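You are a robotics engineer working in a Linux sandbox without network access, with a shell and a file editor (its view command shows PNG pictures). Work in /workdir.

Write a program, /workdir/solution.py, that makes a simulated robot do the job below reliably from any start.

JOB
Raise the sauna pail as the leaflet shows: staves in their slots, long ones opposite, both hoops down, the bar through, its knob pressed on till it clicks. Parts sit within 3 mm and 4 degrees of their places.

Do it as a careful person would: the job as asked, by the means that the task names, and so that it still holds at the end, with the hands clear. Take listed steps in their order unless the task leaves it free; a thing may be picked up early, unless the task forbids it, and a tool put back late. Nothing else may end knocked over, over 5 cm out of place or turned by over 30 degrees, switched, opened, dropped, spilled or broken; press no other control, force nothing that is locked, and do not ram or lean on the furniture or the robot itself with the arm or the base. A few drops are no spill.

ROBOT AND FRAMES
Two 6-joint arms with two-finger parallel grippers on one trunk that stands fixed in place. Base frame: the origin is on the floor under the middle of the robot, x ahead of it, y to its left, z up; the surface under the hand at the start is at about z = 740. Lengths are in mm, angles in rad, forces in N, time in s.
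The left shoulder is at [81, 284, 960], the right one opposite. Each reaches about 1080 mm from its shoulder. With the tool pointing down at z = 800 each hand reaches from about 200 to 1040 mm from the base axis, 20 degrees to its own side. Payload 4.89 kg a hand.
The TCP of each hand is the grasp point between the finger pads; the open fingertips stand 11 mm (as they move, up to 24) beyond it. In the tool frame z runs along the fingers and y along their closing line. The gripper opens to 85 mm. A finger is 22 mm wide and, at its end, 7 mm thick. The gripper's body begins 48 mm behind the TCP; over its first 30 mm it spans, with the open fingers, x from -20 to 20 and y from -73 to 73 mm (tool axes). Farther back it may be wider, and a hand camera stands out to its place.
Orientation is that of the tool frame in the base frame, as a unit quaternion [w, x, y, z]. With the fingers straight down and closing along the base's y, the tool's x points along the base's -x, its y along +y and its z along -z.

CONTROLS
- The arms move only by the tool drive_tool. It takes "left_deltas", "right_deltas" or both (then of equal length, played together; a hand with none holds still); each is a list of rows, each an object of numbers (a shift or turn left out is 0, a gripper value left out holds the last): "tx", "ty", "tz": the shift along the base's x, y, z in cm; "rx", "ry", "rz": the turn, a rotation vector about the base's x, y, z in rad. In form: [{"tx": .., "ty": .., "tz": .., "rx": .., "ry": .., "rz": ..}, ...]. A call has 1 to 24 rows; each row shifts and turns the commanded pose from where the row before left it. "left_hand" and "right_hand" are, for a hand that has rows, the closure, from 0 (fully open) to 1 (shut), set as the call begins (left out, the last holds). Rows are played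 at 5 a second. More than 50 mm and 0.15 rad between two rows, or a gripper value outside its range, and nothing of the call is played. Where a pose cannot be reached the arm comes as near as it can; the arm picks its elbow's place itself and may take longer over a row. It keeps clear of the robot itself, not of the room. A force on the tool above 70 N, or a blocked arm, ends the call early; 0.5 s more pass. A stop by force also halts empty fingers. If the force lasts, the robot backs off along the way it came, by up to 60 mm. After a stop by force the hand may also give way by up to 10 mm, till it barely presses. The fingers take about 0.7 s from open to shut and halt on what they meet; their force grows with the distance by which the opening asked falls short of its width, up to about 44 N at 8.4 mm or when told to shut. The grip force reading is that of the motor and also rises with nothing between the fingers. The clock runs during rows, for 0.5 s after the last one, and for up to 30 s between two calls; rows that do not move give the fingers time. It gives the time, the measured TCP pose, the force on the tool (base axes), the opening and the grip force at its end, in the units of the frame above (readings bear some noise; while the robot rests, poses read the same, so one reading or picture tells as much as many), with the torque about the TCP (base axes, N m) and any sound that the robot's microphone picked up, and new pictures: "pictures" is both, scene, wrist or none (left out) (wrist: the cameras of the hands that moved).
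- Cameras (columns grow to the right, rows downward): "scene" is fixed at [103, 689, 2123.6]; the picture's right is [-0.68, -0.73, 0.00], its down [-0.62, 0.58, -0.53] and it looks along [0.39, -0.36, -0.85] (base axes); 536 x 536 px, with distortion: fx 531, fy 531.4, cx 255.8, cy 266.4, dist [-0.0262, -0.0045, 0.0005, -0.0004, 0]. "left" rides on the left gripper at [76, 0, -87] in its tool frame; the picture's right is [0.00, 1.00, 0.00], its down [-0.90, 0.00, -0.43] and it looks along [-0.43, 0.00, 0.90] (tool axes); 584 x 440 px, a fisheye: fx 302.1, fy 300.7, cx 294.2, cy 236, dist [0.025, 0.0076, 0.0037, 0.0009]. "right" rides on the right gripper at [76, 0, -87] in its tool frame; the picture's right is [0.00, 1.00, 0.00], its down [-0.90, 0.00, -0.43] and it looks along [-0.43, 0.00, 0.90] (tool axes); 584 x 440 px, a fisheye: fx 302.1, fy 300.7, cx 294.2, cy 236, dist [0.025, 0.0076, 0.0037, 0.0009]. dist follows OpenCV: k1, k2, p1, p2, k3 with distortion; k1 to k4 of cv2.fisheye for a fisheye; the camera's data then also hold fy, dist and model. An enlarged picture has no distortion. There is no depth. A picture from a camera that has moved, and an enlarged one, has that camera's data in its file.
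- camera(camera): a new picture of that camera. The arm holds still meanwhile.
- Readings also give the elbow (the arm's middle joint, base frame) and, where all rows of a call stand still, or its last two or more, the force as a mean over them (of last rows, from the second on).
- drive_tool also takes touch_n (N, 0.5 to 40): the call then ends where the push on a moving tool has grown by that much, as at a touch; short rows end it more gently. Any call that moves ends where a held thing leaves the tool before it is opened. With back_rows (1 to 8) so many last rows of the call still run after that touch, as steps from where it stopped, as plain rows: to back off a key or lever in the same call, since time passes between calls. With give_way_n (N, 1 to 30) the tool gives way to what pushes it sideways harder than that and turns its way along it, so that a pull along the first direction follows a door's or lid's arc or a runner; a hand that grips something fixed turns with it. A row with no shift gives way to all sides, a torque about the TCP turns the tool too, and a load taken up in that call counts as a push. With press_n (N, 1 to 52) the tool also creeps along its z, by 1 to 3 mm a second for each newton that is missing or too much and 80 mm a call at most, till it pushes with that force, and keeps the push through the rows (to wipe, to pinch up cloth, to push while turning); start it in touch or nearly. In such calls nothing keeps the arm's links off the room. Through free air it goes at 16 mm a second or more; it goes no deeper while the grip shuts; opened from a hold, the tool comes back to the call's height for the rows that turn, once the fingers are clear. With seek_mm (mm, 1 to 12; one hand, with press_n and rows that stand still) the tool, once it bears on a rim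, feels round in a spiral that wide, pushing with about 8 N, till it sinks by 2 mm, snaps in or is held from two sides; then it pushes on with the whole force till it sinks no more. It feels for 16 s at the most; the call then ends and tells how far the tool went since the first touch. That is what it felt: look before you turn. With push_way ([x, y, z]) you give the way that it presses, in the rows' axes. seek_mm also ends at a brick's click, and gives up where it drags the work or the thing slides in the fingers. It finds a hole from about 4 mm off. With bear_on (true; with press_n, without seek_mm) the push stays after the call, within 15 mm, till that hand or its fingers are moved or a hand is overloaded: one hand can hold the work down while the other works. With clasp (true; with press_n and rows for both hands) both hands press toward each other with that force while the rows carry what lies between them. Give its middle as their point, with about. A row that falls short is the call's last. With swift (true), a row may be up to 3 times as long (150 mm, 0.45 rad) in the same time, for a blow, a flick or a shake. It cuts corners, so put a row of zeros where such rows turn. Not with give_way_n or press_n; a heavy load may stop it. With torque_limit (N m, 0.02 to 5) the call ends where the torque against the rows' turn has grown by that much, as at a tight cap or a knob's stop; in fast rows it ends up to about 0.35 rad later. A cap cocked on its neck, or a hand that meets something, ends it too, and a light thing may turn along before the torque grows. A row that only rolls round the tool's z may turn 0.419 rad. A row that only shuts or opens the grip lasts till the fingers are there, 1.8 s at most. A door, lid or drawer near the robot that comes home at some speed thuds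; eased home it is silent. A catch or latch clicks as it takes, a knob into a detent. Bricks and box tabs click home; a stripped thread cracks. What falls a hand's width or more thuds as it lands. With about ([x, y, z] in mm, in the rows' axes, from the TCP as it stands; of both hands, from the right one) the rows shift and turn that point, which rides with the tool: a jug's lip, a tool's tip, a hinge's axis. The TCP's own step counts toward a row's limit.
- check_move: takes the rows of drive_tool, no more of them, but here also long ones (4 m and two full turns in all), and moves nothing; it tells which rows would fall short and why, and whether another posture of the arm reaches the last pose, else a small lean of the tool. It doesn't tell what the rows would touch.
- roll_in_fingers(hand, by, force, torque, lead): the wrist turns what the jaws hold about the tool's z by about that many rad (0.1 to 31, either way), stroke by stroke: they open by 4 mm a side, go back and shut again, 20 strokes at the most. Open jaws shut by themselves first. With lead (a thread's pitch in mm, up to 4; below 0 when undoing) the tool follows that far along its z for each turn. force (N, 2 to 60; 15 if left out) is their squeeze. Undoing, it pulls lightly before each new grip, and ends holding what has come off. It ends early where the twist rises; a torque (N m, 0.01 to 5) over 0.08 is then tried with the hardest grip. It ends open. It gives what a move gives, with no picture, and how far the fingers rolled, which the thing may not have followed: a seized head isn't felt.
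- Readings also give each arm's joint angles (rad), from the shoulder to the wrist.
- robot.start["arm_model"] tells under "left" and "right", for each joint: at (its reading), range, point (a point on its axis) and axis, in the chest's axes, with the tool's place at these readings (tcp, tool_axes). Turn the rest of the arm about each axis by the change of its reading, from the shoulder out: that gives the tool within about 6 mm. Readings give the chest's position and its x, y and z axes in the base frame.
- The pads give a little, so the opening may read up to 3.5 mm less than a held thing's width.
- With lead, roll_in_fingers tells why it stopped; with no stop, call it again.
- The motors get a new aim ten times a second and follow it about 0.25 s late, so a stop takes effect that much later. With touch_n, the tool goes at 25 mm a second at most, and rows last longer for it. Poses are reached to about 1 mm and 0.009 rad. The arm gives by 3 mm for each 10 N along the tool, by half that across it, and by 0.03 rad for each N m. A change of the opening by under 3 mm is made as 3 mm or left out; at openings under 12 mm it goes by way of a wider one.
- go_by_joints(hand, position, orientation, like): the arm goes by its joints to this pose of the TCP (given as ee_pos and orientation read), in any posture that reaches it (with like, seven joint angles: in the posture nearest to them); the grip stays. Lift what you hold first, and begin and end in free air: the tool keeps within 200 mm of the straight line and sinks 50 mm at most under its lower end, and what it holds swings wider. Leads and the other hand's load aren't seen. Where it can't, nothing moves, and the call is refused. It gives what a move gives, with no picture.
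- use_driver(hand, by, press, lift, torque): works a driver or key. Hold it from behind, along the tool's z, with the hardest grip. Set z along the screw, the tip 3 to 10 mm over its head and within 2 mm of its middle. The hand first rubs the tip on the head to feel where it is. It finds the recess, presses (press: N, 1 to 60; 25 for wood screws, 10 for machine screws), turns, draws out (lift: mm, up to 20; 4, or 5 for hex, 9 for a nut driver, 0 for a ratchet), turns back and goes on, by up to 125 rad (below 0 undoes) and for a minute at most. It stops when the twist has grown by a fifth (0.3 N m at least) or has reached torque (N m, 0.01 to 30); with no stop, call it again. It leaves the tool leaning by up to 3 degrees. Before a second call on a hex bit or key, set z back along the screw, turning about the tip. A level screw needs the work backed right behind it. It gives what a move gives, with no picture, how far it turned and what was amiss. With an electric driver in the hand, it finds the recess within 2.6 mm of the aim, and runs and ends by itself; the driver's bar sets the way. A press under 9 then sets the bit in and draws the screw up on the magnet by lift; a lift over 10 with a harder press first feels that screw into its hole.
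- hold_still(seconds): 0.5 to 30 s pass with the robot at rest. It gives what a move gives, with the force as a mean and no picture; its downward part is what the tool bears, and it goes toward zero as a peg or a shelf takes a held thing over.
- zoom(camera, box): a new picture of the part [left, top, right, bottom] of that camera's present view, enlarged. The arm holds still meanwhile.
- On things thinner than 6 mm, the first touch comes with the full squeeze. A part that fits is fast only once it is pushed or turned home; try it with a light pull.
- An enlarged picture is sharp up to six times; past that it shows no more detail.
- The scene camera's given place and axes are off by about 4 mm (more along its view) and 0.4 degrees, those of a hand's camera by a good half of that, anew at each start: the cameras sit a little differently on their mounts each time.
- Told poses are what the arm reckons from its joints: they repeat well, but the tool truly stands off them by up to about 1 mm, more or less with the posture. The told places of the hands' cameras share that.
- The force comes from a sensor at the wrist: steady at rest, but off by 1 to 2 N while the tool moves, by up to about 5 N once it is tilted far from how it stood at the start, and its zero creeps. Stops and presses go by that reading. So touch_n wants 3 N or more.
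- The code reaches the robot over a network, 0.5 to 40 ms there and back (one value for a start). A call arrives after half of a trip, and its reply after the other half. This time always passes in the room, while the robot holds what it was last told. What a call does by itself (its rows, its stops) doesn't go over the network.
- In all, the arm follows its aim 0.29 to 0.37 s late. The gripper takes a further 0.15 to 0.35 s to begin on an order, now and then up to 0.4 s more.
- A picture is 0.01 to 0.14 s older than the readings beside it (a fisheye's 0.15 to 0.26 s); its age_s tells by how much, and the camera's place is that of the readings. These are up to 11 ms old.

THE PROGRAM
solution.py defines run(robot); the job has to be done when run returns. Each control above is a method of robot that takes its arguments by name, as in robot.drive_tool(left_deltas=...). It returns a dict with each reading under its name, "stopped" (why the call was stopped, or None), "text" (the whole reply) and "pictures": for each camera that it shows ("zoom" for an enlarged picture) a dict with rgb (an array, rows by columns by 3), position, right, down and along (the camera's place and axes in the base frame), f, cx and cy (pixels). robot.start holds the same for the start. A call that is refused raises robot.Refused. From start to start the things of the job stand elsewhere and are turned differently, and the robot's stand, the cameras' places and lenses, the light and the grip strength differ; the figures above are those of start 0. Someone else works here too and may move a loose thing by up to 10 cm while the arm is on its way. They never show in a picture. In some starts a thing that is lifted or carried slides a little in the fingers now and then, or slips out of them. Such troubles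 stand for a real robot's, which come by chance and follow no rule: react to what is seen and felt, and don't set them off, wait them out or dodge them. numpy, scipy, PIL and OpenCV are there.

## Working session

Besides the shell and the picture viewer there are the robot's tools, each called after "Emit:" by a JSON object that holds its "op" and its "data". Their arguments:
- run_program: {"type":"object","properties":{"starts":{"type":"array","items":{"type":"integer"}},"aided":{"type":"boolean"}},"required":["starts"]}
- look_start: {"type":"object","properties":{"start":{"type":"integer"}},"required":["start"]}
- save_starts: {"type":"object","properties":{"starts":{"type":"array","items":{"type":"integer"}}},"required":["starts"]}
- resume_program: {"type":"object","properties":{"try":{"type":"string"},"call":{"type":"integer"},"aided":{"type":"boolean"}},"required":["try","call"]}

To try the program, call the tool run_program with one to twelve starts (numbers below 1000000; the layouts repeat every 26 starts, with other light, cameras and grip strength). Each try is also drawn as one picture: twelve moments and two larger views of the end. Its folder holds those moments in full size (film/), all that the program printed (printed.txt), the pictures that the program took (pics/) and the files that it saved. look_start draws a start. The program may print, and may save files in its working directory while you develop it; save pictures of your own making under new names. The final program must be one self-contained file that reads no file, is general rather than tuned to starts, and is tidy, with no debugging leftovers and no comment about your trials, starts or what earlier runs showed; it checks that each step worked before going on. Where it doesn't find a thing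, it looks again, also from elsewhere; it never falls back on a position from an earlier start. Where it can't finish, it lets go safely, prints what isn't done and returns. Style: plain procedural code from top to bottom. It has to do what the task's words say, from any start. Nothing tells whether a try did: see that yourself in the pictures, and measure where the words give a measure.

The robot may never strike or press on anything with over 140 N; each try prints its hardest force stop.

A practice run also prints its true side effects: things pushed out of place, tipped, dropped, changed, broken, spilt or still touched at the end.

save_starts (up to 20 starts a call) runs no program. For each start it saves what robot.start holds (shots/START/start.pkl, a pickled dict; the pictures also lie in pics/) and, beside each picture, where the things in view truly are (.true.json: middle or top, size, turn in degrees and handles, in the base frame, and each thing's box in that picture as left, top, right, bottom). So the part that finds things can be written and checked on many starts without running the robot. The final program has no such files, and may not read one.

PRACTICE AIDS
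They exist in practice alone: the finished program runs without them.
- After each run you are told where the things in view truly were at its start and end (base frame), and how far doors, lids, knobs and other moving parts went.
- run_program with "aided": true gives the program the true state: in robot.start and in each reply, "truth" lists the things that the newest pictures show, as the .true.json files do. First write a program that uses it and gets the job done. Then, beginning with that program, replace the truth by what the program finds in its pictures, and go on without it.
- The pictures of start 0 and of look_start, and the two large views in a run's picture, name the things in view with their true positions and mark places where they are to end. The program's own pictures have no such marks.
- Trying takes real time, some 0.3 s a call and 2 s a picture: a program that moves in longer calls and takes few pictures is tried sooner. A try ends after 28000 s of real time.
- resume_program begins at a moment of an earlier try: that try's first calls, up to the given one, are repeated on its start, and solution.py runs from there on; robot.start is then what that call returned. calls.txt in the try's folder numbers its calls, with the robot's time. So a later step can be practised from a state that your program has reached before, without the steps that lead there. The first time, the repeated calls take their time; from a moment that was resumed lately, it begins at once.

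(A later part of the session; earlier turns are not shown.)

```bash
cd /workdir; cat dev/p0_head.py dev/p_dev.py dev/p1_kin.py dev/p2_move.py
```

```text
"""Raise the sauna pail: staves into the base, both hoops down, the bar through, the knob on.

Lengths are in mm, angles in rad. Poses are 4 x 4 matrices in the robot's base frame.
"""
import itertools

import cv2
import numpy as np
from scipy.spatial import ConvexHull
from scipy.spatial.transform import Rotation

cv2.setNumThreads(1)

EX, EY, EZ = np.eye(3)
HANDS = ("left", "right")
SIDE = {"left": 1.0, "right": -1.0}
OTHER = {"left": "right", "right": "left"}

# ---------------------------------------------------------------- sizes of the parts
TABLE = 740.0
BASE_HEIGHT, BASE_RADIUS = 24.0, 98.0
SLOTS, SLOT_RADIUS, SLOT_LENGTH, SLOT_WIDTH = 16, 84.0, 20.6, 8.6
PITCH = 2 * np.pi / SLOTS
# A stave's frame lies in its shoulder: x points out of the pail and z up the stave.
TENON, STEP, TOP = 14.0, 73.0, {"short": 109.0, "long": 179.0}
LOWER_RADIUS, UPPER_RADIUS, HOLE_HEIGHT, HOLE_RADIUS = 91.0, 88.0, 153.5, 7.5
LONG_SLOTS = (4, 12)
# A hoop's frame lies in the middle of its foot. Sizes are inner radius, outer radius and height.
HOOP_SIZES = {"wide": (91.8, 95.8, 25.0), "narrow": (88.6, 92.5, 15.0)}
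HOOP_SEATS = {"wide": 0.0, "narrow": STEP}
# The bar's frame lies under its head and z points to its tip; the knob's lies in its mouth and z points inward.
BAR_RADIUS, BAR_LENGTH, HEAD_RADIUS, HEAD_LENGTH = 6.0, 188.0, 12.0, 18.0
KNOB_RADIUS, KNOB_LENGTH, MOUTH_RADIUS = 13.0, 20.0, 7.5
NAMES = {"wide": "wide hoop", "narrow": "narrow hoop", "bar": "bar", "knob": "knob", "pail": "whole pail"}

# What the program knows at present, filled in as it goes.
arms = {}
world = {}


# ---------------------------------------------------------------- geometry
def unit(v):
    v = np.asarray(v, float)
    return v / (np.linalg.norm(v, axis=-1, keepdims=True) + 1e-12)


def heading(angle):
    return np.stack([np.cos(angle), np.sin(angle), np.zeros_like(angle)], -1)


def pose_of(p, R=None):
    p = np.asarray(p, float)
    R = np.eye(3) if R is None else R
    T = np.zeros(np.broadcast_shapes(p.shape[:-1], R.shape[:-2]) + (4, 4))
    T[..., :3, :3], T[..., :3, 3], T[..., 3, 3] = R, p, 1
    return T


def axes_from(z, y):
    """The rotation with this z axis whose y axis is nearest to y."""
    z, y = np.broadcast_arrays(unit(z), np.asarray(y, float))
    y = unit(y - z * (y * z).sum(-1, keepdims=True))
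    return np.stack([np.cross(y, z), y, z], -1)


def rotation(vector):
    vector = np.asarray(vector, float)
    return Rotation.from_rotvec(vector.reshape(-1, 3)).as_matrix().reshape(vector.shape[:-1] + (3, 3))


def turn_between(A, B):
    """Rotation vector, in base axes, that takes pose A to pose B."""
    R = B[..., :3, :3] @ np.swapaxes(A[..., :3, :3], -1, -2)
    return Rotation.from_matrix(R.reshape(-1, 3, 3)).as_rotvec().reshape(R.shape[:-2] + (3,))


def turned(vector, about=(0, 0, 0)):
    R = rotation(vector)
    return pose_of(np.asarray(about, float) - R @ np.asarray(about, float), R)


def shift(x=0.0, y=0.0, z=0.0):
    return pose_of(np.stack(np.broadcast_arrays(x, y, z), -1))


def invert(T):
    R = np.swapaxes(T[..., :3, :3], -1, -2)
    return pose_of(-(R @ T[..., :3, 3:])[..., 0], R)


def apply(T, points):
    points = np.asarray(points, float)
    if points.ndim == 1:
        return T[..., :3, :3] @ points + T[..., :3, 3]
    return points @ np.swapaxes(T[..., :3, :3], -1, -2) + T[..., None, :3, 3]


def length(v):
    return np.linalg.norm(v, axis=-1)


def grid(*values):
    """All combinations of the values, one flat array for each argument."""
    return [a.ravel() for a in np.meshgrid(*[np.asarray(v, float) for v in values], indexing="ij")]


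import pickle, time, os
np.set_printoptions(precision=2, suppress=True, linewidth=220)
LOG = open("log.txt", "w"); T0 = time.time(); NV = [0]
def trace(*a):
    print("[%6.1f|%4.0f|%4.0f]" % (world.get("clock", 0), time.time() - T0, time.process_time()), *a, file=LOG, flush=True)
def trace_reply(reply, paths, ends, options):
    world["calls"] = world.get("calls", 0) + 1
    extra = [l for l in reply["text"].split("\n") if not l.startswith(("left_", "right_", "chest", "clock", "stops so far")) and "allow a turn" not in l]
    if extra and not (len(extra) == 1 and "changed by as much" in extra[0]): trace("   TEXT", [e[:260] for e in extra], {k: v for k, v in options.items()})
def trace_view(view):
    NV[0] += 1; view["n"] = NV[0]; world["calls"] = world.get("calls", 0) + 1
    v = dict(view); v["rgb"] = cv2.imencode(".png", view["rgb"])[1]; v["arms at"] = cv2.imencode(".png", view["arms at"])[1]; v["held"] = {h: arms[h]["held"] for h in HANDS}
    v["arms"] = {h: {k: arms[h][k] for k in ("pose", "width", "q")} for h in HANDS}
    pickle.dump(v, open("views_%03d.pkl" % NV[0], "wb"))
def snapshot():
    pickle.dump((world, {h: {k: v for k, v in arms[h].items()} for h in HANDS}, NV[0]), open("state_%04d.pkl" % world["calls"], "wb"))
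# ---------------------------------------------------------------- the arms
UPPER_ARM, FOREARM, WRIST_LINK, TOOL_LENGTH, WRIST_OFFSET = 425.0, 392.0, 100.0, 242.05, 134.0
SHOULDER_HEIGHT = 960.0
JOINT_LOW = np.array([-1.6, -0.7, 0.16, -1.08, 0.3, -2.98])
JOINT_HIGH = np.array([1.6, 1.9, 2.75, 4.68, 2.25, 2.98])
OPEN = 85.0
CAMERA = pose_of([76, 0, -87], axes_from([-0.4302, 0, 0.9027], [-0.9027, 0, -0.4302]))


def forward(hand, q):
    """Tool poses, and the joints' places from the shoulder to the wrist, for joint angles q."""
    s, q = SIDE[hand], np.atleast_2d(q)
    out, across = heading(-s * q[:, 0]), heading(np.pi / 2 - s * q[:, 0])

    def lean(angle):
        return np.sin(angle)[:, None] * out + np.cos(angle)[:, None] * EZ

    pitch = q[:, 1] + q[:, 2] - q[:, 3]
    link, down, inward = lean(pitch + np.pi / 2), -lean(pitch), -s * across
    root = arms[hand]["root"]
    elbow = root + UPPER_ARM * lean(q[:, 1])
    wrist1 = elbow + FOREARM * lean(q[:, 1] + q[:, 2])
    wrist2 = wrist1 + WRIST_OFFSET * inward
    wrist3 = wrist2 + WRIST_LINK * link
    cos5, sin5 = np.cos(q[:, 4:5]), np.sin(q[:, 4:5])
    z = sin5 * down + cos5 * inward
    x = -link * np.cos(q[:, 5:]) - (s * sin5 * across + cos5 * down) * np.sin(q[:, 5:])
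    joints = [root + 138 * inward, elbow + 138 * inward, elbow + 7 * inward, wrist1 + 7 * inward, wrist2, wrist3]
    return pose_of(wrist3 + TOOL_LENGTH * z, np.stack([x, np.cross(z, x), z], -1)), joints


def inverse(hand, T):
    """Joint angles, elbow up, for tool poses T; NaN where they are out of reach."""
    s, T = SIDE[hand], np.reshape(T, (-1, 4, 4))
    x, z = T[:, :3, 0], T[:, :3, 2]
    wrist = T[:, :3, 3] - TOOL_LENGTH * z - arms[hand]["root"]
    with np.errstate(invalid="ignore", divide="ignore"):
        swing = np.arctan2(wrist[:, 1], wrist[:, 0]) + s * np.arcsin(WRIST_OFFSET / length(wrist[:, :2]))
        out, across = heading(swing), heading(swing + np.pi / 2)
        cos5 = -s * (z * across).sum(1, keepdims=True)
        sin5 = np.sqrt(1 - cos5 ** 2)
        down = (z + s * cos5 * across) / sin5
        pitch = np.arctan2(-(down * out).sum(1), -down[:, 2])
        link = np.cos(pitch)[:, None] * out - np.sin(pitch)[:, None] * EZ
        roll = np.arctan2(-(x * (s * sin5 * across + cos5 * down)).sum(1), -(x * link).sum(1))
        wrist = wrist - WRIST_LINK * link
        far, high = (wrist * out).sum(1), wrist[:, 2]
        bend = np.arccos((far ** 2 + high ** 2 - UPPER_ARM ** 2 - FOREARM ** 2) / (2 * UPPER_ARM * FOREARM))
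        lift = np.arctan2(far, high) - np.arctan2(FOREARM * np.sin(bend), UPPER_ARM + FOREARM * np.cos(bend))
        nod = (lift + bend - pitch + 1.33) % (2 * np.pi) - 1.33
        return np.stack([-s * swing, lift, bend, nod, np.arccos(cos5[:, 0]), roll], -1)


def wrist_clear(q):
    """Whether the forearm and the wrist's housings stay well above the bench."""
    forearm = q[..., 1] + q[..., 2]
    wrist = SHOULDER_HEIGHT + UPPER_ARM * np.cos(q[..., 1]) + FOREARM * np.cos(forearm)
    return np.minimum(wrist, wrist - WRIST_LINK * np.sin(forearm - q[..., 3])) > TABLE + 95


def within_limits(q):
    return ((q > JOINT_LOW) & (q < JOINT_HIGH)).all(-1) & wrist_clear(q)


def reaches(hand, *poses):
    """Whether the hand can pass through all these poses without unwinding a joint."""
    q = [inverse(hand, T) for T in poses]
    return np.all([within_limits(a) & (np.abs(a - q[0]).max(1) < 1.2) for a in q], 0)


def joint_cost(q, start):
    """Grows with the way from start to q, and near the ends of the joints' ranges."""
    room = np.minimum(q - JOINT_LOW, JOINT_HIGH - q)
    return length((q - start) * [1.5, 1.5, 1.2, 1, 1, 0.8]) + 4 * np.clip(0.25 - room, 0, None).sum(-1)


# ---------------------------------------------------------------- keeping clear
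def fingertip(width):
    """How far the fingertips stand beyond the TCP at this opening."""
    return min(24.0, np.sqrt(57.15 ** 2 - (width / 2 - 5.2) ** 2) - 32.8)


def hand_balls(width):
    """The gripper as balls (x, y, z, radius) in the tool frame, the pads first."""
    tip, y = fingertip(width), width / 2
    parts = [grid(np.linspace(-7.5, 7.5, 5), [y + 3.5], tip - np.array([3.5, 8, 13, 19, 26, 33]), [3.5]),
             grid([-2.5, 2.5], [y + 7.5], tip - np.array([12, 19, 26, 33]), [4.8]),
             grid([-7, 0, 7], [y + 7, y + 19], [tip - 45], [7.5])]
    elbow = np.array([61 + width / 8, -75])
    for t in np.linspace(0.25, 1, 4):
        outer = (1 - t) * np.array([y + 19, tip - 45]) + t * (elbow - [6, 0])
        inner = (1 - t) * np.array([y + 7, tip - 45]) + t * np.array([13, -72])
        parts += [grid([-7, 7], outer[:1], outer[1:], [8.5]), grid([-12, 0, 12], inner[:1], inner[1:], [7.5])]
    parts += [grid([-8, 0, 8], [7, 20], [-60], [12]), grid([0], [12, 36], [-78], [20]),
              grid([-42], [8], [-90, -114], [18])]
    half = np.concatenate([np.stack(part, -1) for part in parts])
    middle = [[0, 0, z, 41] for z in (-118, -148, -178, -208)] + [[0, 0, -240, 46], [0, 0, -268, 46]]
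    middle += [[82, 0, -100, 24], [52, 0, -112, 14]]
    balls = np.concatenate([half, half * [1, -1, 1, 1], middle])
    return balls[np.argsort(balls[:, 3] > 3.5, kind="stable")]


def carried_balls(T, balls):
    placed = apply(T, balls[:, :3])
    return np.concatenate([placed, np.broadcast_to(balls[:, 3:], placed.shape[:-1] + (1,))], -1)


def link_balls(joints):
    """The arm up to its wrist as balls: upper arm, forearm and the wrist's housings."""
    links = [(0, 1, np.linspace(0, 1, 8), 66), (1, 2, [0.5, 1.1], 66), (2, 3, np.linspace(0.15, 0.9, 8), 48),
             (3, 4, [-0.2, 0.1, 0.45, 0.75], 48), (4, 5, [-0.25, 0.1, 0.55], 48)]
    centres = [joints[a] + t * (joints[b] - joints[a]) for a, b, steps, _ in links for t in steps]
    radii = np.array([radius for _, _, steps, radius in links for _ in steps], float)
    centres = np.stack(centres, 1)
    return np.concatenate([centres, np.broadcast_to(radii[:, None], centres.shape[:-1] + (1,))], -1)


def tool_balls(hand):
    """Gripper and load in the tool frame, without the finest balls."""
    balls = hand_balls(arms[hand]["width"])
    tips = grid([0], np.array([-1, 1]) * (arms[hand]["width"] / 2 + 4), [-4, 12], [13])
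    return np.concatenate([balls[balls[:, 3] > 8], np.stack(tips, -1), arms[hand]["load"]])


def arm_balls(hand, q):
    T, joints = forward(hand, q)
    return np.concatenate([link_balls(joints), carried_balls(T, tool_balls(hand))], 1)


def ball_gap(a, b):
    """Least gap between two sets of balls, for each of their leading indices."""
    a, b = a.astype(np.float32), b.astype(np.float32)
    square = ((a[..., :3] ** 2).sum(-1)[..., :, None] + (b[..., :3] ** 2).sum(-1)[..., None, :]
              - 2 * a[..., :3] @ np.swapaxes(b[..., :3], -1, -2))
    return (np.sqrt(np.maximum(square, 0)) - a[..., :, None, 3] - b[..., None, :, 3]).min((-1, -2))


def box(T, low, high):
    """An obstacle between two corners in the frame T: its middle pose and half sizes."""
    low, high = np.array(low, float), np.array(high, float)
    return T @ pose_of((low + high) / 2), (high - low) / 2


def box_gaps(balls, boxes, far=30.0):
    """Gap of each ball to the nearest box, up to far."""
    flat = balls.reshape(-1, 4)
    gaps = np.full(len(flat), far)
    low, high = (flat[:, :3] - flat[:, 3:]).T.copy(), (flat[:, :3] + flat[:, 3:]).T.copy()
    lowest, highest = low.min(1, initial=np.inf), high.max(1, initial=-np.inf)
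    for T, half in boxes:
        extent = np.abs(T[:3, :3]) @ half + far
        start, end = T[:3, 3] - extent, T[:3, 3] + extent
        if (lowest < end).all() and (highest > start).all():
            near = np.flatnonzero((low < end[:, None]).all(0) & (high > start[:, None]).all(0))
            d = np.abs((flat[near, :3] - T[:3, 3]) @ T[:3, :3]) - half
            gap = length(np.maximum(d, 0)) + np.minimum(d.max(1, initial=-np.inf), 0) - flat[near, 3]
            gaps[near] = np.minimum(gaps[near], gap)
    return gaps.reshape(balls.shape[:-1])


def hand_gap(T, width, boxes, far=6.0):
    """Least gap of the gripper at the tool poses T to the boxes, up to far."""
    return box_gaps(carried_balls(T, hand_balls(width)), boxes, far).min(-1)


def links_gap(hand, T, boxes):
    """Least gap of the arm, up to its wrist, to the boxes at each of the tool poses T."""
    return box_gaps(link_balls(forward(hand, inverse(hand, T))[1]), boxes).min(1, initial=30)


def room_gap(hand, q, boxes):
    """Least gap of the arm in postures q to the table, the boxes and itself."""
    balls = arm_balls(hand, q)
    gaps = np.minimum(box_gaps(balls, boxes), balls[..., 2] - balls[..., 3] - TABLE).min(1)
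    return np.minimum(gaps, ball_gap(balls[:, :17], balls[:, 25:]) - 10)


def arm_gap(hand, q, other_q=None):
    """Least gap between the two arms; the other stands still unless its postures are given."""
    other = OTHER[hand]
    return ball_gap(arm_balls(hand, q), arm_balls(other, posture(other) if other_q is None else other_q))


def posture(hand):
    """Joint angles at the pose that the hand was last told."""
    q = inverse(hand, arms[hand]["aim"])[0]
    return q if np.abs(q - arms[hand]["q"]).max() < 0.3 else arms[hand]["q"]


# ---------------------------------------------------------------- moving
def read(reply):
    for hand in HANDS:
        w, x, y, z = reply[hand + "_orientation"]
        arms[hand].update(pose=pose_of(reply[hand + "_ee_pos"], Rotation.from_quat([x, y, z, w]).as_matrix()),
                          q=np.delete(reply[hand + "_joint angles"], 2), width=reply[hand + "_width"],
                          force=np.array(reply[hand + "_ft_force"]), moment=np.array(reply[hand + "_moment"]))
    world["heard"] += "".join(line for line in reply.get("text", "").splitlines() if line.startswith("heard"))
    world["clock"] = reply["clock"]  #DEV
    return reply


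def drive(robot, paths, widths=None, still=0, **options):
    """Plays a list of tool poses for each hand, then rows at rest. Returns the last reply."""
    count = max(len(path) for path in paths.values()) + still
    rows, ends = {}, {}
    for hand, path in paths.items():
        poses = np.array([arms[hand]["aim"]] + list(path))
        steps = np.zeros((count, 6))
        if len(path):
            steps[:len(path)] = np.hstack([np.diff(poses[:, :3, 3], axis=0) / 10, turn_between(poses[:-1], poses[1:])])
        rows[hand] = [dict(zip(("tx", "ty", "tz", "rx", "ry", "rz"), map(float, step))) for step in steps]
        ends[hand] = poses[-1]
    for hand, width in (widths or {}).items():
        options[hand + "_hand"] = float(np.clip(1 - width / OPEN, 0, 1))
    for first in range(0, count, 24):
        reply = read(robot.drive_tool(**{hand + "_deltas": rows[hand][first:first + 24] for hand in paths}, **options))
        trace_reply(reply, paths, ends, options)  #DEV
        if reply["stopped"]:
            break
    for hand in paths:
        arm = arms[hand]
        give = 5 + 0.6 * length(arm["force"])
        astray = length((arm["pose"] - ends[hand])[:3, 3]) > give or length(turn_between(arm["pose"], ends[hand])) > 0.1
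        arm["aim"] = arm["pose"] if reply["stopped"] or astray or "press_n" in options else ends[hand]
    return reply


def straight(start, end, step=30.0):
    way, turn = (end - start)[:3, 3], turn_between(start, end)
    count = int(np.ceil(max(length(way) / step, length(turn) / min(0.14, step / 100), 1)))
    t = np.arange(1, count + 1)[:, None] / count
    return pose_of(start[:3, 3] + t * way, rotation(t * turn) @ start[:3, :3])


def go(robot, hand, *poses, step=30.0, width=None, **options):
    """Moves the tool along straight lines through the poses."""
    corners = [arms[hand]["aim"]] + list(poses)
    path = np.concatenate([straight(a, b, step) for a, b in zip(corners, corners[1:])])
    return drive(robot, {hand: path}, None if width is None else {hand: width}, **options)


def set_width(robot, hand, width):
    drive(robot, {hand: []}, {hand: width}, still=1)
    return arms[hand]["width"]


def along_route(route, t):
    """Postures at the fractions t of a route through the postures given."""
    route = np.array(route)
    way = np.append(0, np.cumsum(length(np.diff(route, axis=0) * [2.5, 2.5, 1.5, 1, 1, 1]) + 1e-6))
    return np.stack([np.interp(t * way[-1], way, joint) for joint in route.T], -1), way[-1]


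def rest_pose(hand):
    return pose_of([540, 480 * SIDE[hand] + 0.4 * world["base"][1, 3], 1040], axes_from(-EZ, EY))


def find_route(hand, goal, boxes, mind_other=True):
    """Postures that lead clear of everything from where the hand is to the posture goal."""
    start = posture(hand)

    def gaps(q):
        gap = room_gap(hand, q, boxes)
        return np.minimum(gap, arm_gap(hand, q) - 25) if mind_other else gap

    def raised(q):
        T = forward(hand, q)[0][0]
        ways = [T @ shift(z=-50), shift(z=60) @ T, shift(-40, 0, 140) @ T, shift(-90, 80 * SIDE[hand], 100) @ T]
        return [[]] + [[a] for a in inverse(hand, np.array(ways)) if within_limits(a) and np.abs(a - q).max() < 1]

    middle = (start + goal) / 2
    rest = np.append(inverse(hand, rest_pose(hand))[0, :5], middle[5])
    middles = [[], [middle + [0, -0.2, 0, -0.2, 0, 0]], [middle + [0, -0.45, 0.1, -0.35, 0, 0]], [rest]]
    routes = [[start] + a + b + c + [goal] for a in raised(start) for b in middles for c in raised(goal)]
    at_ends = gaps(np.array([start, goal]))
    routes.sort(key=lambda route: along_route(route, 0.0)[1])
    for (most, rise), route in itertools.product(((15, 40), (10, 4)), routes):
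        way = along_route(route, 0.0)[1]
        t = np.linspace(0, 1, int(way / 0.07) + 3)
        wanted = np.minimum(most, np.minimum(at_ends[0] + rise * way * t, at_ends[1] + rise * way * (1 - t)) - 1)
        q = along_route(route, t)[0]
        if all((gaps(q[k::4]) >= wanted[k::4]).all() for k in (2, 0, 1, 3) if len(q) > k):
            return route
    return None


def route_rows(routes):
    """The routes as postures, one for each row, easing in and out."""
    for count in itertools.count(1):
        t = np.linspace(0, 1, count + 1)
        t = 0.5 * t + 0.25 * (1 - np.cos(np.pi * t))
        postures = {hand: along_route(route, t)[0] for hand, route in routes.items()}
        pace = 0.0
        for hand, q in postures.items():
            T = forward(hand, q)[0]
            step, turn = (65, 0.22) if len(arms[hand]["load"]) else (100, 0.33)
            pace = max(pace, length(np.diff(T[:, :3, 3], axis=0)).max() / step, np.abs(np.diff(q, axis=0)).max() / turn,
                       length(turn_between(T[:-1], T[1:])).max() / turn)
        if pace < 1:
            return postures


def follow(robot, routes, goals, widths, still):
    paths = {hand: list(forward(hand, q[1:-1])[0]) + [goals[hand]] if len(q) > 2 else [goals[hand]]
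             for hand, q in route_rows(routes).items()}
    widths = {hand: width for hand, width in widths.items() if hand in paths}
    reply = drive(robot, paths, widths, still=still, swift=True)
    return not reply["stopped"] and all(length((arms[hand]["pose"] - goals[hand])[:3, 3]) < 6 for hand in paths)


def travel(robot, goals, widths=None, still=1):
    """Takes one hand or both through free air to tool poses. Tells whether they got there.

    Both go at once if they can, else one after the other; a hand that is in the way goes to its rest pose first.
    """
    widths, boxes = widths or {}, obstacles()
    ends = {hand: inverse(hand, T)[0] for hand, T in goals.items()}
    if not all(wrist_clear(q) for q in ends.values()):
        return False
    if len(goals) == 2:
        routes = {hand: find_route(hand, ends[hand], boxes, mind_other=False) for hand in HANDS}
        if all(routes.values()):
            q = route_rows(routes)
            gaps = arm_gap("left", q["left"], q["right"])
            if gaps.min() > min(45, gaps[0] - 2, gaps[-1] - 2):
                return follow(robot, routes, goals, widths, still)
    waiting = list(goals)
    movable = [hand for hand in sorted(HANDS, key=lambda hand: hand in goals) if not arms[hand]["engaged"]]
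    while waiting:
        moves = [(hand, goals[hand]) for hand in waiting] + [(hand, rest_pose(hand)) for hand in movable]
        for hand, T in moves:
            end = inverse(hand, T)[0]
            route = find_route(hand, end, boxes) if arm_gap(hand, end)[0] > 15 else None
            if route:
                break
        else:
            trace("travel failed", {h: T[:3, 3] for h, T in goals.items()}, ends, world["calls"]); world["goals"] = goals; snapshot()  #DEV
            return False
        arrives = T is goals.get(hand)
        if not follow(robot, {hand: route}, {hand: T}, widths if arrives else {}, still):
            trace("travel cut short", hand, T[:3, 3], world["calls"])  #DEV
            return False
        waiting = [other for other in goals if (not arrives if other == hand else other in waiting)]
        movable = [other for other in movable if arrives or other != hand]
    return True
```

```bash
cd /workdir; cat dev/p7_plan.py dev/p10_run.py
```

```text
# ---------------------------------------------------------------- what stands in the way
BENCH = box(np.eye(4), (0, -1500, TABLE - 100), (2000, 1500, TABLE))


def stave_boxes(stave):
    T, top = stave["pose"], TOP[stave["kind"]]
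    return [box(T, (-7, -17, 0), (6.5, 17, STEP)), box(T, (-7, -16.5, STEP), (4, 16.5, top)), box(T, (-4, -10, -TENON), (4, 10, 0))]


def thing_boxes(name, T):
    if name in HOOP_SIZES:
        inner, outer, height = HOOP_SIZES[name]
        return [box(T @ turned(k * np.pi / 10 * EZ), (inner - 1, -15, 0), (outer, 15, height)) for k in range(20)]
    if name == "bar":
        return [box(T, (-6, -6, 0), (6, 6, BAR_LENGTH)), box(T, (-12, -12, -HEAD_LENGTH), (12, 12, 0))]
    return [box(T, (-13, -13, 0), (13, 13, KNOB_LENGTH))]


def standing_stave(slot, kind, base=None):
    return {"kind": kind, "pose": (world["base"] if base is None else base) @ slot_frame(slot)}


def scene_boxes(*left_out):
    """Boxes round everything on the bench but the staves, or the things by name, that are left out."""
    staves = [stave for stave in world["staves"] if not any(stave is other for other in left_out)]
    staves += [standing_stave(slot, kind) for slot, kind in world["placed"].items()]
    things = [part for name, T in world["things"].items() if name not in left_out for part in thing_boxes(name, T)]
    return world["fixed"] + world["easel"] + world["bumps"] + things + [part for stave in staves for part in stave_boxes(stave)]


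def obstacles():
    """What a travelling arm keeps clear of: a layer over the bench and whatever stands out of it."""
    layer = box(np.eye(4), (0, -1500, TABLE), (2000, 1500, TABLE + world["layer"]))
    tall = [(T, half) for T, half in scene_boxes() if T[2, 3] + np.abs(T[2, :3]) @ half > TABLE + world["layer"]]
    return [layer] + tall


def lies_on(upper, lower):
    """Whether one stave keeps another from being lifted."""
    points = apply(lower["pose"], np.stack(grid([0], [-15, 0, 15], np.arange(-8, TOP[lower["kind"]], 6)), -1))
    T = upper["pose"]
    return upper is not lower and blocked(STAVES[upper["kind"]], apply(invert(T), points + 6 * EZ), 0 * points + T[2, :3], -1.5).any()


# ---------------------------------------------------------------- choosing grasps
def tool_on(points, along, closing, width, depth):
    """Tool poses whose fingertips, shut to this width, reach depth beyond the points."""
    return pose_of(points + unit(along) * np.reshape(depth - fingertip(width), (-1, 1)), axes_from(along, closing))


def approach(T):
    """Poses on the way down to a grasp, from the highest on."""
    return [shift(z=55) @ T @ shift(z=-35), shift(z=25) @ T @ shift(z=-35), T @ shift(z=-35), T @ shift(z=-15), T]


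def best_grasp(T, cost, opening, width, hands, boxes, own=(), least=1.0):
    """The cheapest of the tool poses T that a hand reaches with its fingers clear: cost, hand, index.

    The fingers are open to opening on their way, and shut to width; own are boxes round the thing itself.
    """
    tips = np.concatenate([hand_balls(opening)[:60][hand_balls(opening)[:60, 2] > fingertip(opening) - 9]])
    shut = hand_balls(width)[:60]
    shut = shut[shut[:, 2] > fingertip(width) - 4]
    costs = np.array([cost + 0.25 * np.nan_to_num(np.where(reaches(hand, T, approach(T)[0]), joint_cost(
        inverse(hand, T), inverse(hand, rest_pose(hand))), np.inf), nan=np.inf, posinf=np.inf) + hands[hand] for hand in hands])
    k = np.flatnonzero(np.isfinite(costs.min(0)))
    k = k[box_gaps(carried_balls(T[k], shut), [BENCH] + boxes, 1.0).min(1) > 0.7]
    gap = box_gaps(carried_balls(T[k], tips), boxes, 5.0).min(1)
    k, gap = k[gap > least], gap[gap > least]
    costs = costs[:, k] + 0.12 * (5 - gap) ** 2
    order = np.argsort(costs, axis=None)[:1500]
    for first in range(0, len(order), 30):
        rows, columns = np.unravel_index(order[first:first + 30], costs.shape)
        clear = np.isfinite(costs[rows, columns])
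        for step in reversed(approach(T[k[columns]])):
            clear[clear] = hand_gap(step[clear], opening, [BENCH] + boxes + list(own)) > least
        for row, column in zip(rows[clear], columns[clear]):
            hand = list(hands)[row]
            balls = np.concatenate([link_balls(forward(hand, inverse(hand, T[k[column]]))[1])[0],
                                    carried_balls(T[k[column]], hand_balls(opening)[-8:])])
            if box_gaps(balls, [BENCH] + boxes).min() > 6:
                return costs[row, column], hand, k[column]
    return np.inf, None, None


def plan_pick(stave, hands, boxes):
    """The best way to pick a stave up: its cost, hand, tool pose, opening and the width to be felt."""
    S, top, best = stave["pose"], TOP[stave["kind"]], {"cost": np.inf}
    upright = abs(S[2, 2]) > 0.8
    for axis, width in ((1, 35.0), (0, 12.0)):
        if abs(S[2, axis]) > 0.75:
            continue
        if upright:
            places, depths = [top - 12 if S[2, 2] > 0 else 8], [12]
        else:
            places, depths = np.arange(8, top - 6, 10), [9, 6.1, 5, 3.5, 1.5, -1, -3.5] if axis else [12, 6, 0, -6]
        place, pitch, roll, side, depth = grid(
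            places, np.radians([0, -12, 12, -25, 25, -38, 38, -50, 50]),
            np.radians([0, -6, 6, -12, 12] + ([-25, 25] if abs(S[2, axis]) > 0.2 else [])), [1, -1], depths)
        closing = S[:3, axis]
        down = unit(closing * closing[2] - EZ)
        lean = rotation(roll[:, None] * np.cross(closing, down))
        along = lean @ rotation(pitch[:, None] * closing) @ down
        T = tool_on(apply(S, place[:, None] * EZ), along, lean @ closing * side[:, None], width, depth)
        bite = depth + (7 if axis else 17) + 8 * np.abs(np.sin(pitch)) - 17 * np.abs(np.sin(roll)) * axis
        cost = ((pitch / 0.6) ** 2 + (roll / 0.17) ** 2 + 1 - along[:, 2] ** 2
                + np.where(bite < 5, np.inf, np.clip(13.5 - bite, 0, None) ** 2 / 16))
        cost += axis if upright else ((place - 0.42 * top) / 30) ** 2 + 2 * (place > top - 48)
        for spare in (20, 11):
            if best["cost"] > cost.min() + 1.5 + (spare < 15):
                total, hand, k = best_grasp(T, cost + (spare < 15), width + spare, width, hands, boxes, stave_boxes(stave))
                if total < best["cost"]:
                    best = {"cost": total, "hand": hand, "tool": T[k], "opening": width + spare, "width": width}
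                    best["info"] = (place[k], np.degrees([pitch[k], roll[k]]).round(), depth[k])  #DEV
    return best


def drag_ways(stave, boxes):
    """Shifts along the bench that take a lying stave into more room, the most promising first."""
    S, top = stave["pose"], TOP[stave["kind"]]
    angle, far = grid(np.arange(24) * np.pi / 12, [30, 45, 65, 90])
    ways = far[:, None] * heading(angle)
    body = np.vstack([np.stack(grid([0], [-11, 0, 11], np.linspace(6, top - 6, 14), [6]), -1), [0, 0, -8, 6]])
    body = carried_balls(S, body)
    gaps = box_gaps(carried_balls(pose_of(np.linspace(0, 1, 9)[:, None, None] * ways), body), boxes, 1.0).min(2)
    middle, across = apply(S, 0.42 * top * EZ), unit(np.cross(EZ, S[:3, 2]))
    fingers = [np.append(middle + side * across + along * S[:3, 2] + 5 * EZ, 8) for side in (-26, 26) for along in (-10, 10)]
    room = box_gaps(carried_balls(pose_of(ways), np.array(fingers)), boxes, 3.0).min(1)
    inside = np.array([cv2.pointPolygonTest(world["bench"], tuple(end[:2]), True) > 70 for end in middle + ways])
    nearer = length((middle + ways - world["base"][:3, 3])[:, :2]) < min(190, length((middle - world["base"][:3, 3])[:2]))
    cost = far / 30 - room + 4 * nearer + 3 * np.clip(np.minimum(gaps[0], 0) - gaps.min(0), 0, None) + jitter(len(far))
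    return [(cost[k], ways[k]) for k in np.argsort(cost) if inside[k]]


def plan_drag(stave, boxes):
    """The best way to draw a stave along with the shut fingertips: its cost, hand, tool pose and shift."""
    S, top = stave["pose"], TOP[stave["kind"]]
    place, tilt, lean, roll = grid(top * np.array([0.45, 0.3, 0.6, 0.15, 0.8]), [0, 0.3, 0.6], *2 * [np.arange(8) * np.pi / 4])
    along = rotation(tilt[:, None] * heading(lean)) @ -EZ
    spots = apply(S, place[:, None] * EZ) + (7 * abs(S[2, 0]) + 17 * abs(S[2, 1]) + 10 * np.sin(tilt))[:, None] * EZ
    T = tool_on(spots, along, heading(roll), 0, 0)
    cost = np.where((tilt > 0) | (lean == 0), ((place - 0.45 * top) / 25) ** 2 + (tilt / 0.3) ** 2, np.inf)
    for way_cost, way in drag_ways(stave, boxes)[:4] if abs(S[2, 2]) < 0.8 else []:
        clear = np.all([hand_gap(pose_of(t * way) @ T, 0, boxes, 2.0) > 1 for t in (0.5, 1)], 0)
        total, hand, k = best_grasp(T, np.where(clear, cost, np.inf), 0, 0, {hand: 0 for hand in HANDS}, boxes)
        if hand:
            return {"cost": total + way_cost, "hand": hand, "tool": T[k], "way": way}
    return {"cost": np.inf}


def top_grasps(kind):
    """Tool poses, in the stave's frame, that take it by the faces at its top, with their costs."""
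    tilt, aside, side = grid(np.radians([0, -8, 8, -16, 16, -26, 26, -38, 38]), [0, -5, 5], [1, -1])
    points = np.stack([0 * aside - 1.5, aside, 0 * aside + TOP[kind] - 16], -1)
    along = rotation(tilt[:, None] * EX) @ -EZ
    return tool_on(points, along, side[:, None] * EX, 11, 13 - 8 * np.abs(tilt)), (tilt / 0.3) ** 2 + np.abs(aside) / 8


def passing_grasps():
    """Tool poses, in the stave's frame, that leave its top to the other hand, with their costs and widths."""
    tilt, side = grid(np.radians([0, -25, 25, -50, 50]), [1, -1])
    foot = tool_on(10 * EZ, rotation(tilt[:, None] * EX) @ EZ, side[:, None] * EX, 14, 11)
    place, way, lean, hand_side = grid([44, 30], [1, -1], np.radians([0, -20, 20]), [1, -1])
    middle = tool_on(place[:, None] * EZ, way[:, None] * (rotation(lean[:, None] * EY) @ EX), hand_side[:, None] * EY, 35, 11)
    costs = np.concatenate([tilt ** 2, 0.3 + lean ** 2 + (44 - place) / 40])
    return np.concatenate([foot, middle]), costs, np.array([14.0] * len(foot) + [35.0] * len(middle))


def way_in(hand, slot):
    """A stave's poses on its way into the slot: high up, low outside the ring, over the slot and home."""
    home = world["bases"][hand] @ slot_frame(slot)
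    return [home @ shift(15, 0, TOP["short"] + TENON + 8), home @ shift(15, 0, TENON + 6), home @ shift(z=TENON + 5), home]


def can_stand(hand, slot, grasps, gap=2.0):
    """Which of the tool poses, given in the stave's frame, let the hand stand a stave in the slot."""
    high, low, over, home = (T @ grasps for T in way_in(hand, slot))
    boxes, good = scene_boxes(), reaches(hand, home, over, low, high)
    for T, width in ((home, 22), (shift(z=20) @ home, 22), (shift(z=50) @ home, 22), (low, 11), (shift(z=30) @ low, 11)):
        good[good] = hand_gap(T[good], width, boxes) > gap
    good[good] = links_gap(hand, home[good], boxes) > 10
    return good


def hands_apart(grip, width, grasps, openings):
    """Which grasps, in the stave's frame, leave room beside a hand that holds the stave with this grip."""
    holder = carried_balls(invert(grip), np.concatenate([hand_balls(width), hand_balls(width + 20)]))
    return np.array([min(ball_gap(carried_balls(T @ shift(z=-back), hand_balls(opening)), holder) for back in (0, 20)) > 3
                     for T, opening in zip(grasps, openings)], bool)


def next_grasps(giver, slot):
    """Grasps for the other hand, best first: one for the slot if there is any, else one to pass the stave back from.

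    With no slot they are grasps by the sides, from which the stave can be laid down.
    """
    held, taker = arms[giver]["held"], OTHER[giver]
    grasps, costs = top_grasps(held["kind"])
    widths = np.full(len(grasps), 11.0)
    good = np.zeros(len(grasps), bool) if slot is None else can_stand(taker, slot, grasps)
    good[good] = hands_apart(held["grip"], held["width"], grasps[good], widths[good] + 20)
    if good.any():
        costs = costs + 0.25 * joint_cost(inverse(taker, way_in(taker, slot)[3] @ grasps), inverse(taker, rest_pose(taker)))
    else:
        grasps, costs, widths = passing_grasps()
        good = hands_apart(held["grip"], held["width"], grasps, widths + 20) & ((widths > 30) | (slot is not None))
    return [(grasps[k], widths[k]) for k in np.argsort(costs) if good[k]]


def jitter(count):
    """Costs that make a choice come out differently after each trouble."""
    return min(world["troubles"], 3) * np.random.default_rng(world["troubles"]).random(count)


ATTITUDES = Rotation.random(2500, random_state=0).as_matrix()


def meeting_pose(giver, grasp, width):
    """The giver's tool pose for handing its load over, where the taker's pose in the load's frame is grasp."""
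    taker, base = OTHER[giver], world["base"][:3, 3]
    to_taker = arms[giver]["held"]["grip"] @ grasp
    R = ATTITUDES[(ATTITUDES[:, 2, 2] < 0.15) & (ATTITUDES[:, 2] @ to_taker[:3, 2] < 0.15)]
    places = base + np.stack(grid([-70, 10], [-230, 230], [150, 210]), -1)
    T = pose_of(places[:, None], R).reshape(-1, 4, 4)
    poses = {giver: [T, T @ shift(z=-70)], taker: [T @ to_taker @ shift(z=-60), T @ to_taker]}
    good = reaches(giver, *poses[giver]) & reaches(taker, *poses[taker])
    q = {hand: [inverse(hand, pose[good]) for pose in poses[hand]] for hand in HANDS}
    T = T[good]
    cost = (T[:, 2, 3] - base[2]) / 100 - (T[:, 0, 3] - base[0]) / 300
    for hand in HANDS:
        cost += 0.4 * joint_cost(q[hand][0], posture(hand)) + 0.6 * joint_cost(q[hand][0], inverse(hand, rest_pose(hand)))
    boxes = obstacles()
    for k in np.argsort(cost + jitter(len(cost)))[:60]:
        links = {hand: link_balls(forward(hand, q[hand][hand == taker][k])[1]) for hand in HANDS}
        if (all(room_gap(hand, np.array([a[k] for a in q[hand]]), boxes).min() > 20 for hand in HANDS)
                and all(ball_gap(links[hand], arm_balls(OTHER[hand], q[OTHER[hand]][hand != taker][k]))[0] > 45 for hand in HANDS)):
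            return T[k]
    return None


def watching_pose(hand, target, facing, other_poses):
    """A tool pose from which the camera sees target at close range, about along facing or against it."""
    other_q, ways = inverse(OTHER[hand], np.array(other_poses)), heading(np.arange(18) * np.pi / 9)
    own_side = unit((arms[hand]["root"] - target) * [1, 1, 0] + 300 * SIDE[hand] * EY)
    for way in ways[np.argsort(jitter(len(ways)) / 2 - np.abs(ways @ facing) - ways @ own_side)[:8]]:
        T = look_pose(hand, target, target + 230 * way + 120 * EZ, other_q=other_q)
        if T is not None:
            return T
    return None


def parking_pose(hand):
    """A tool pose that lays the held stave down in a free place away from the base."""
    held, base = arms[hand]["held"], world["base"][:3, 3]
    grip, middle = held["grip"], stave_middle(held["kind"])
    axis = int(np.abs(grip[1, :2]).argmin())
    up = -np.sign(grip[2, axis]) * np.eye(3)[axis]
    x, y, turn, level = grid(np.arange(-200, 260, 20), SIDE[hand] * np.arange(-100, 620, 20), np.arange(12) * np.pi / 6, [0, 22])
    R = rotation(turn[:, None] * EZ) @ axes_from(up, EZ).T
    centres = np.stack([base[0] + x, base[1] + y, TABLE + level + (7, 17)[axis]], -1)
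    S = pose_of(centres - R @ middle, R)
    T = S @ invert(grip)
    good = (np.hypot(x, y) > 215) & reaches(hand, T, shift(30, 0, 0) @ T, shift(z=70) @ T)
    S, T, level = S[good], T[good], level[good]
    cost = length((T - arms[hand]["pose"])[:, :3, 3]) / 300 + 0.3 * joint_cost(inverse(hand, T), posture(hand))
    others = np.array([stave_centre(stave) for stave in world["staves"]] + [base])
    cost += np.clip(130 - length(apply(S, middle)[:, None] - others).min(1), 0, None) / 60
    hoops = [box(P, (-90, -90, 0), (90, 90, 30)) for name, P in world["things"].items() if name in HOOP_SIZES]
    boxes = scene_boxes() + hoops
    feet = np.stack(grid([0], [0], [-4, middle[2], 2 * middle[2] + 4], [0]), -1)
    room = np.stack(grid([0], [0], np.linspace(0, 2 * middle[2], 9), [1]), -1)
    room[2:7, 3] = 14
    flat = [(P, half) for P, half in boxes if P[2, 3] + np.abs(P[2, :3]) @ half > TABLE + 22.9]
    for k in np.array_split(np.argsort(cost), len(cost) // 1500 + 1):
        under = carried_balls(S[k], feet)
        under[..., 2] = TABLE + 20
        k = k[(level[k] == 0) | (box_gaps(under, world["racks"]).max(1) < -1)]
        margin = carried_balls(S[k], room) + [0, 0, 0, 24]
        k = k[np.where(level[k] == 0, box_gaps(margin, boxes, 1.0).min(1), box_gaps(margin, flat, 1.0).min(1)) > 0]
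        k = [i for i in k if all(cv2.pointPolygonTest(world["bench"], tuple(p[:2]), True) > 35 for p in apply(S[i], feet[:, :3]))]
        for i in k[:40]:
            if (hand_gap(np.array([shift(z=z) @ T[i] for z in (2, 30)]), held["width"] + 16, boxes).min() > 1
                    and links_gap(hand, T[i], boxes)[0] > 15):
                return T[i]
    return None


# ---------------------------------------------------------------- the job
STEPS = {"wide": fit_hoop, "narrow": fit_hoop, "bar": thread_bar, "knob": press_knob, "pail": true_up}


def finish_pail(robot):
    """Makes the moves of the first step that isn't done, and recovers from trouble, till all are done."""
    troubles = {name: 0 for name in STEPS}
    for _ in range(80):
        name = next((name for name in STEPS if name not in world["fitted"]), None)
        if name is None:
            return
        trace("===", name, "calls", world["calls"])  #DEV
        snapshot()  #DEV
        world["troubles"] = troubles[name]
        try:
            if world["base in doubt"] and not any(arms[hand]["engaged"] for hand in HANDS):
                look_at_base(robot)
            STEPS[name](robot, name)
        except Trouble as trouble:
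            trace("TROUBLE", trouble)  #DEV
            world["troubles"] = troubles[name] = troubles[name] + 1
            if troubles[name] > 8:
                raise
            recover(robot)
        if name in world["fitted"]:
            world.update({"bumps": [], "base in doubt": name == "narrow"})
    raise Trouble("the %s didn't come to sit in its place" % NAMES[name])


def withdraw(robot):
    """Empties the hands and takes them clear of the work."""
    for hand in HANDS:
        if holds(hand):
            set_down(robot, hand)
        forget_load(hand)
    if "base" in world:
        travel(robot, {hand: rest_pose(hand) for hand in HANDS}, {hand: OPEN for hand in HANDS})


def run(robot):
    try:
        get_ready(robot)
        raise_staves(robot)
        finish_pail(robot)
        print("The pail is raised.")
    except (Trouble, robot.Refused) as trouble:
        missing = ["%d staves" % (SLOTS - len(world["placed"]))] * (len(world["placed"]) < SLOTS)
        missing += [NAMES[name] for name in STEPS if name not in world["fitted"]]
        print("Stopped, as %s. Not done: %s." % (trouble, ", ".join(missing)))
    withdraw(robot)
    trace("END", world["calls"])  #DEV
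```

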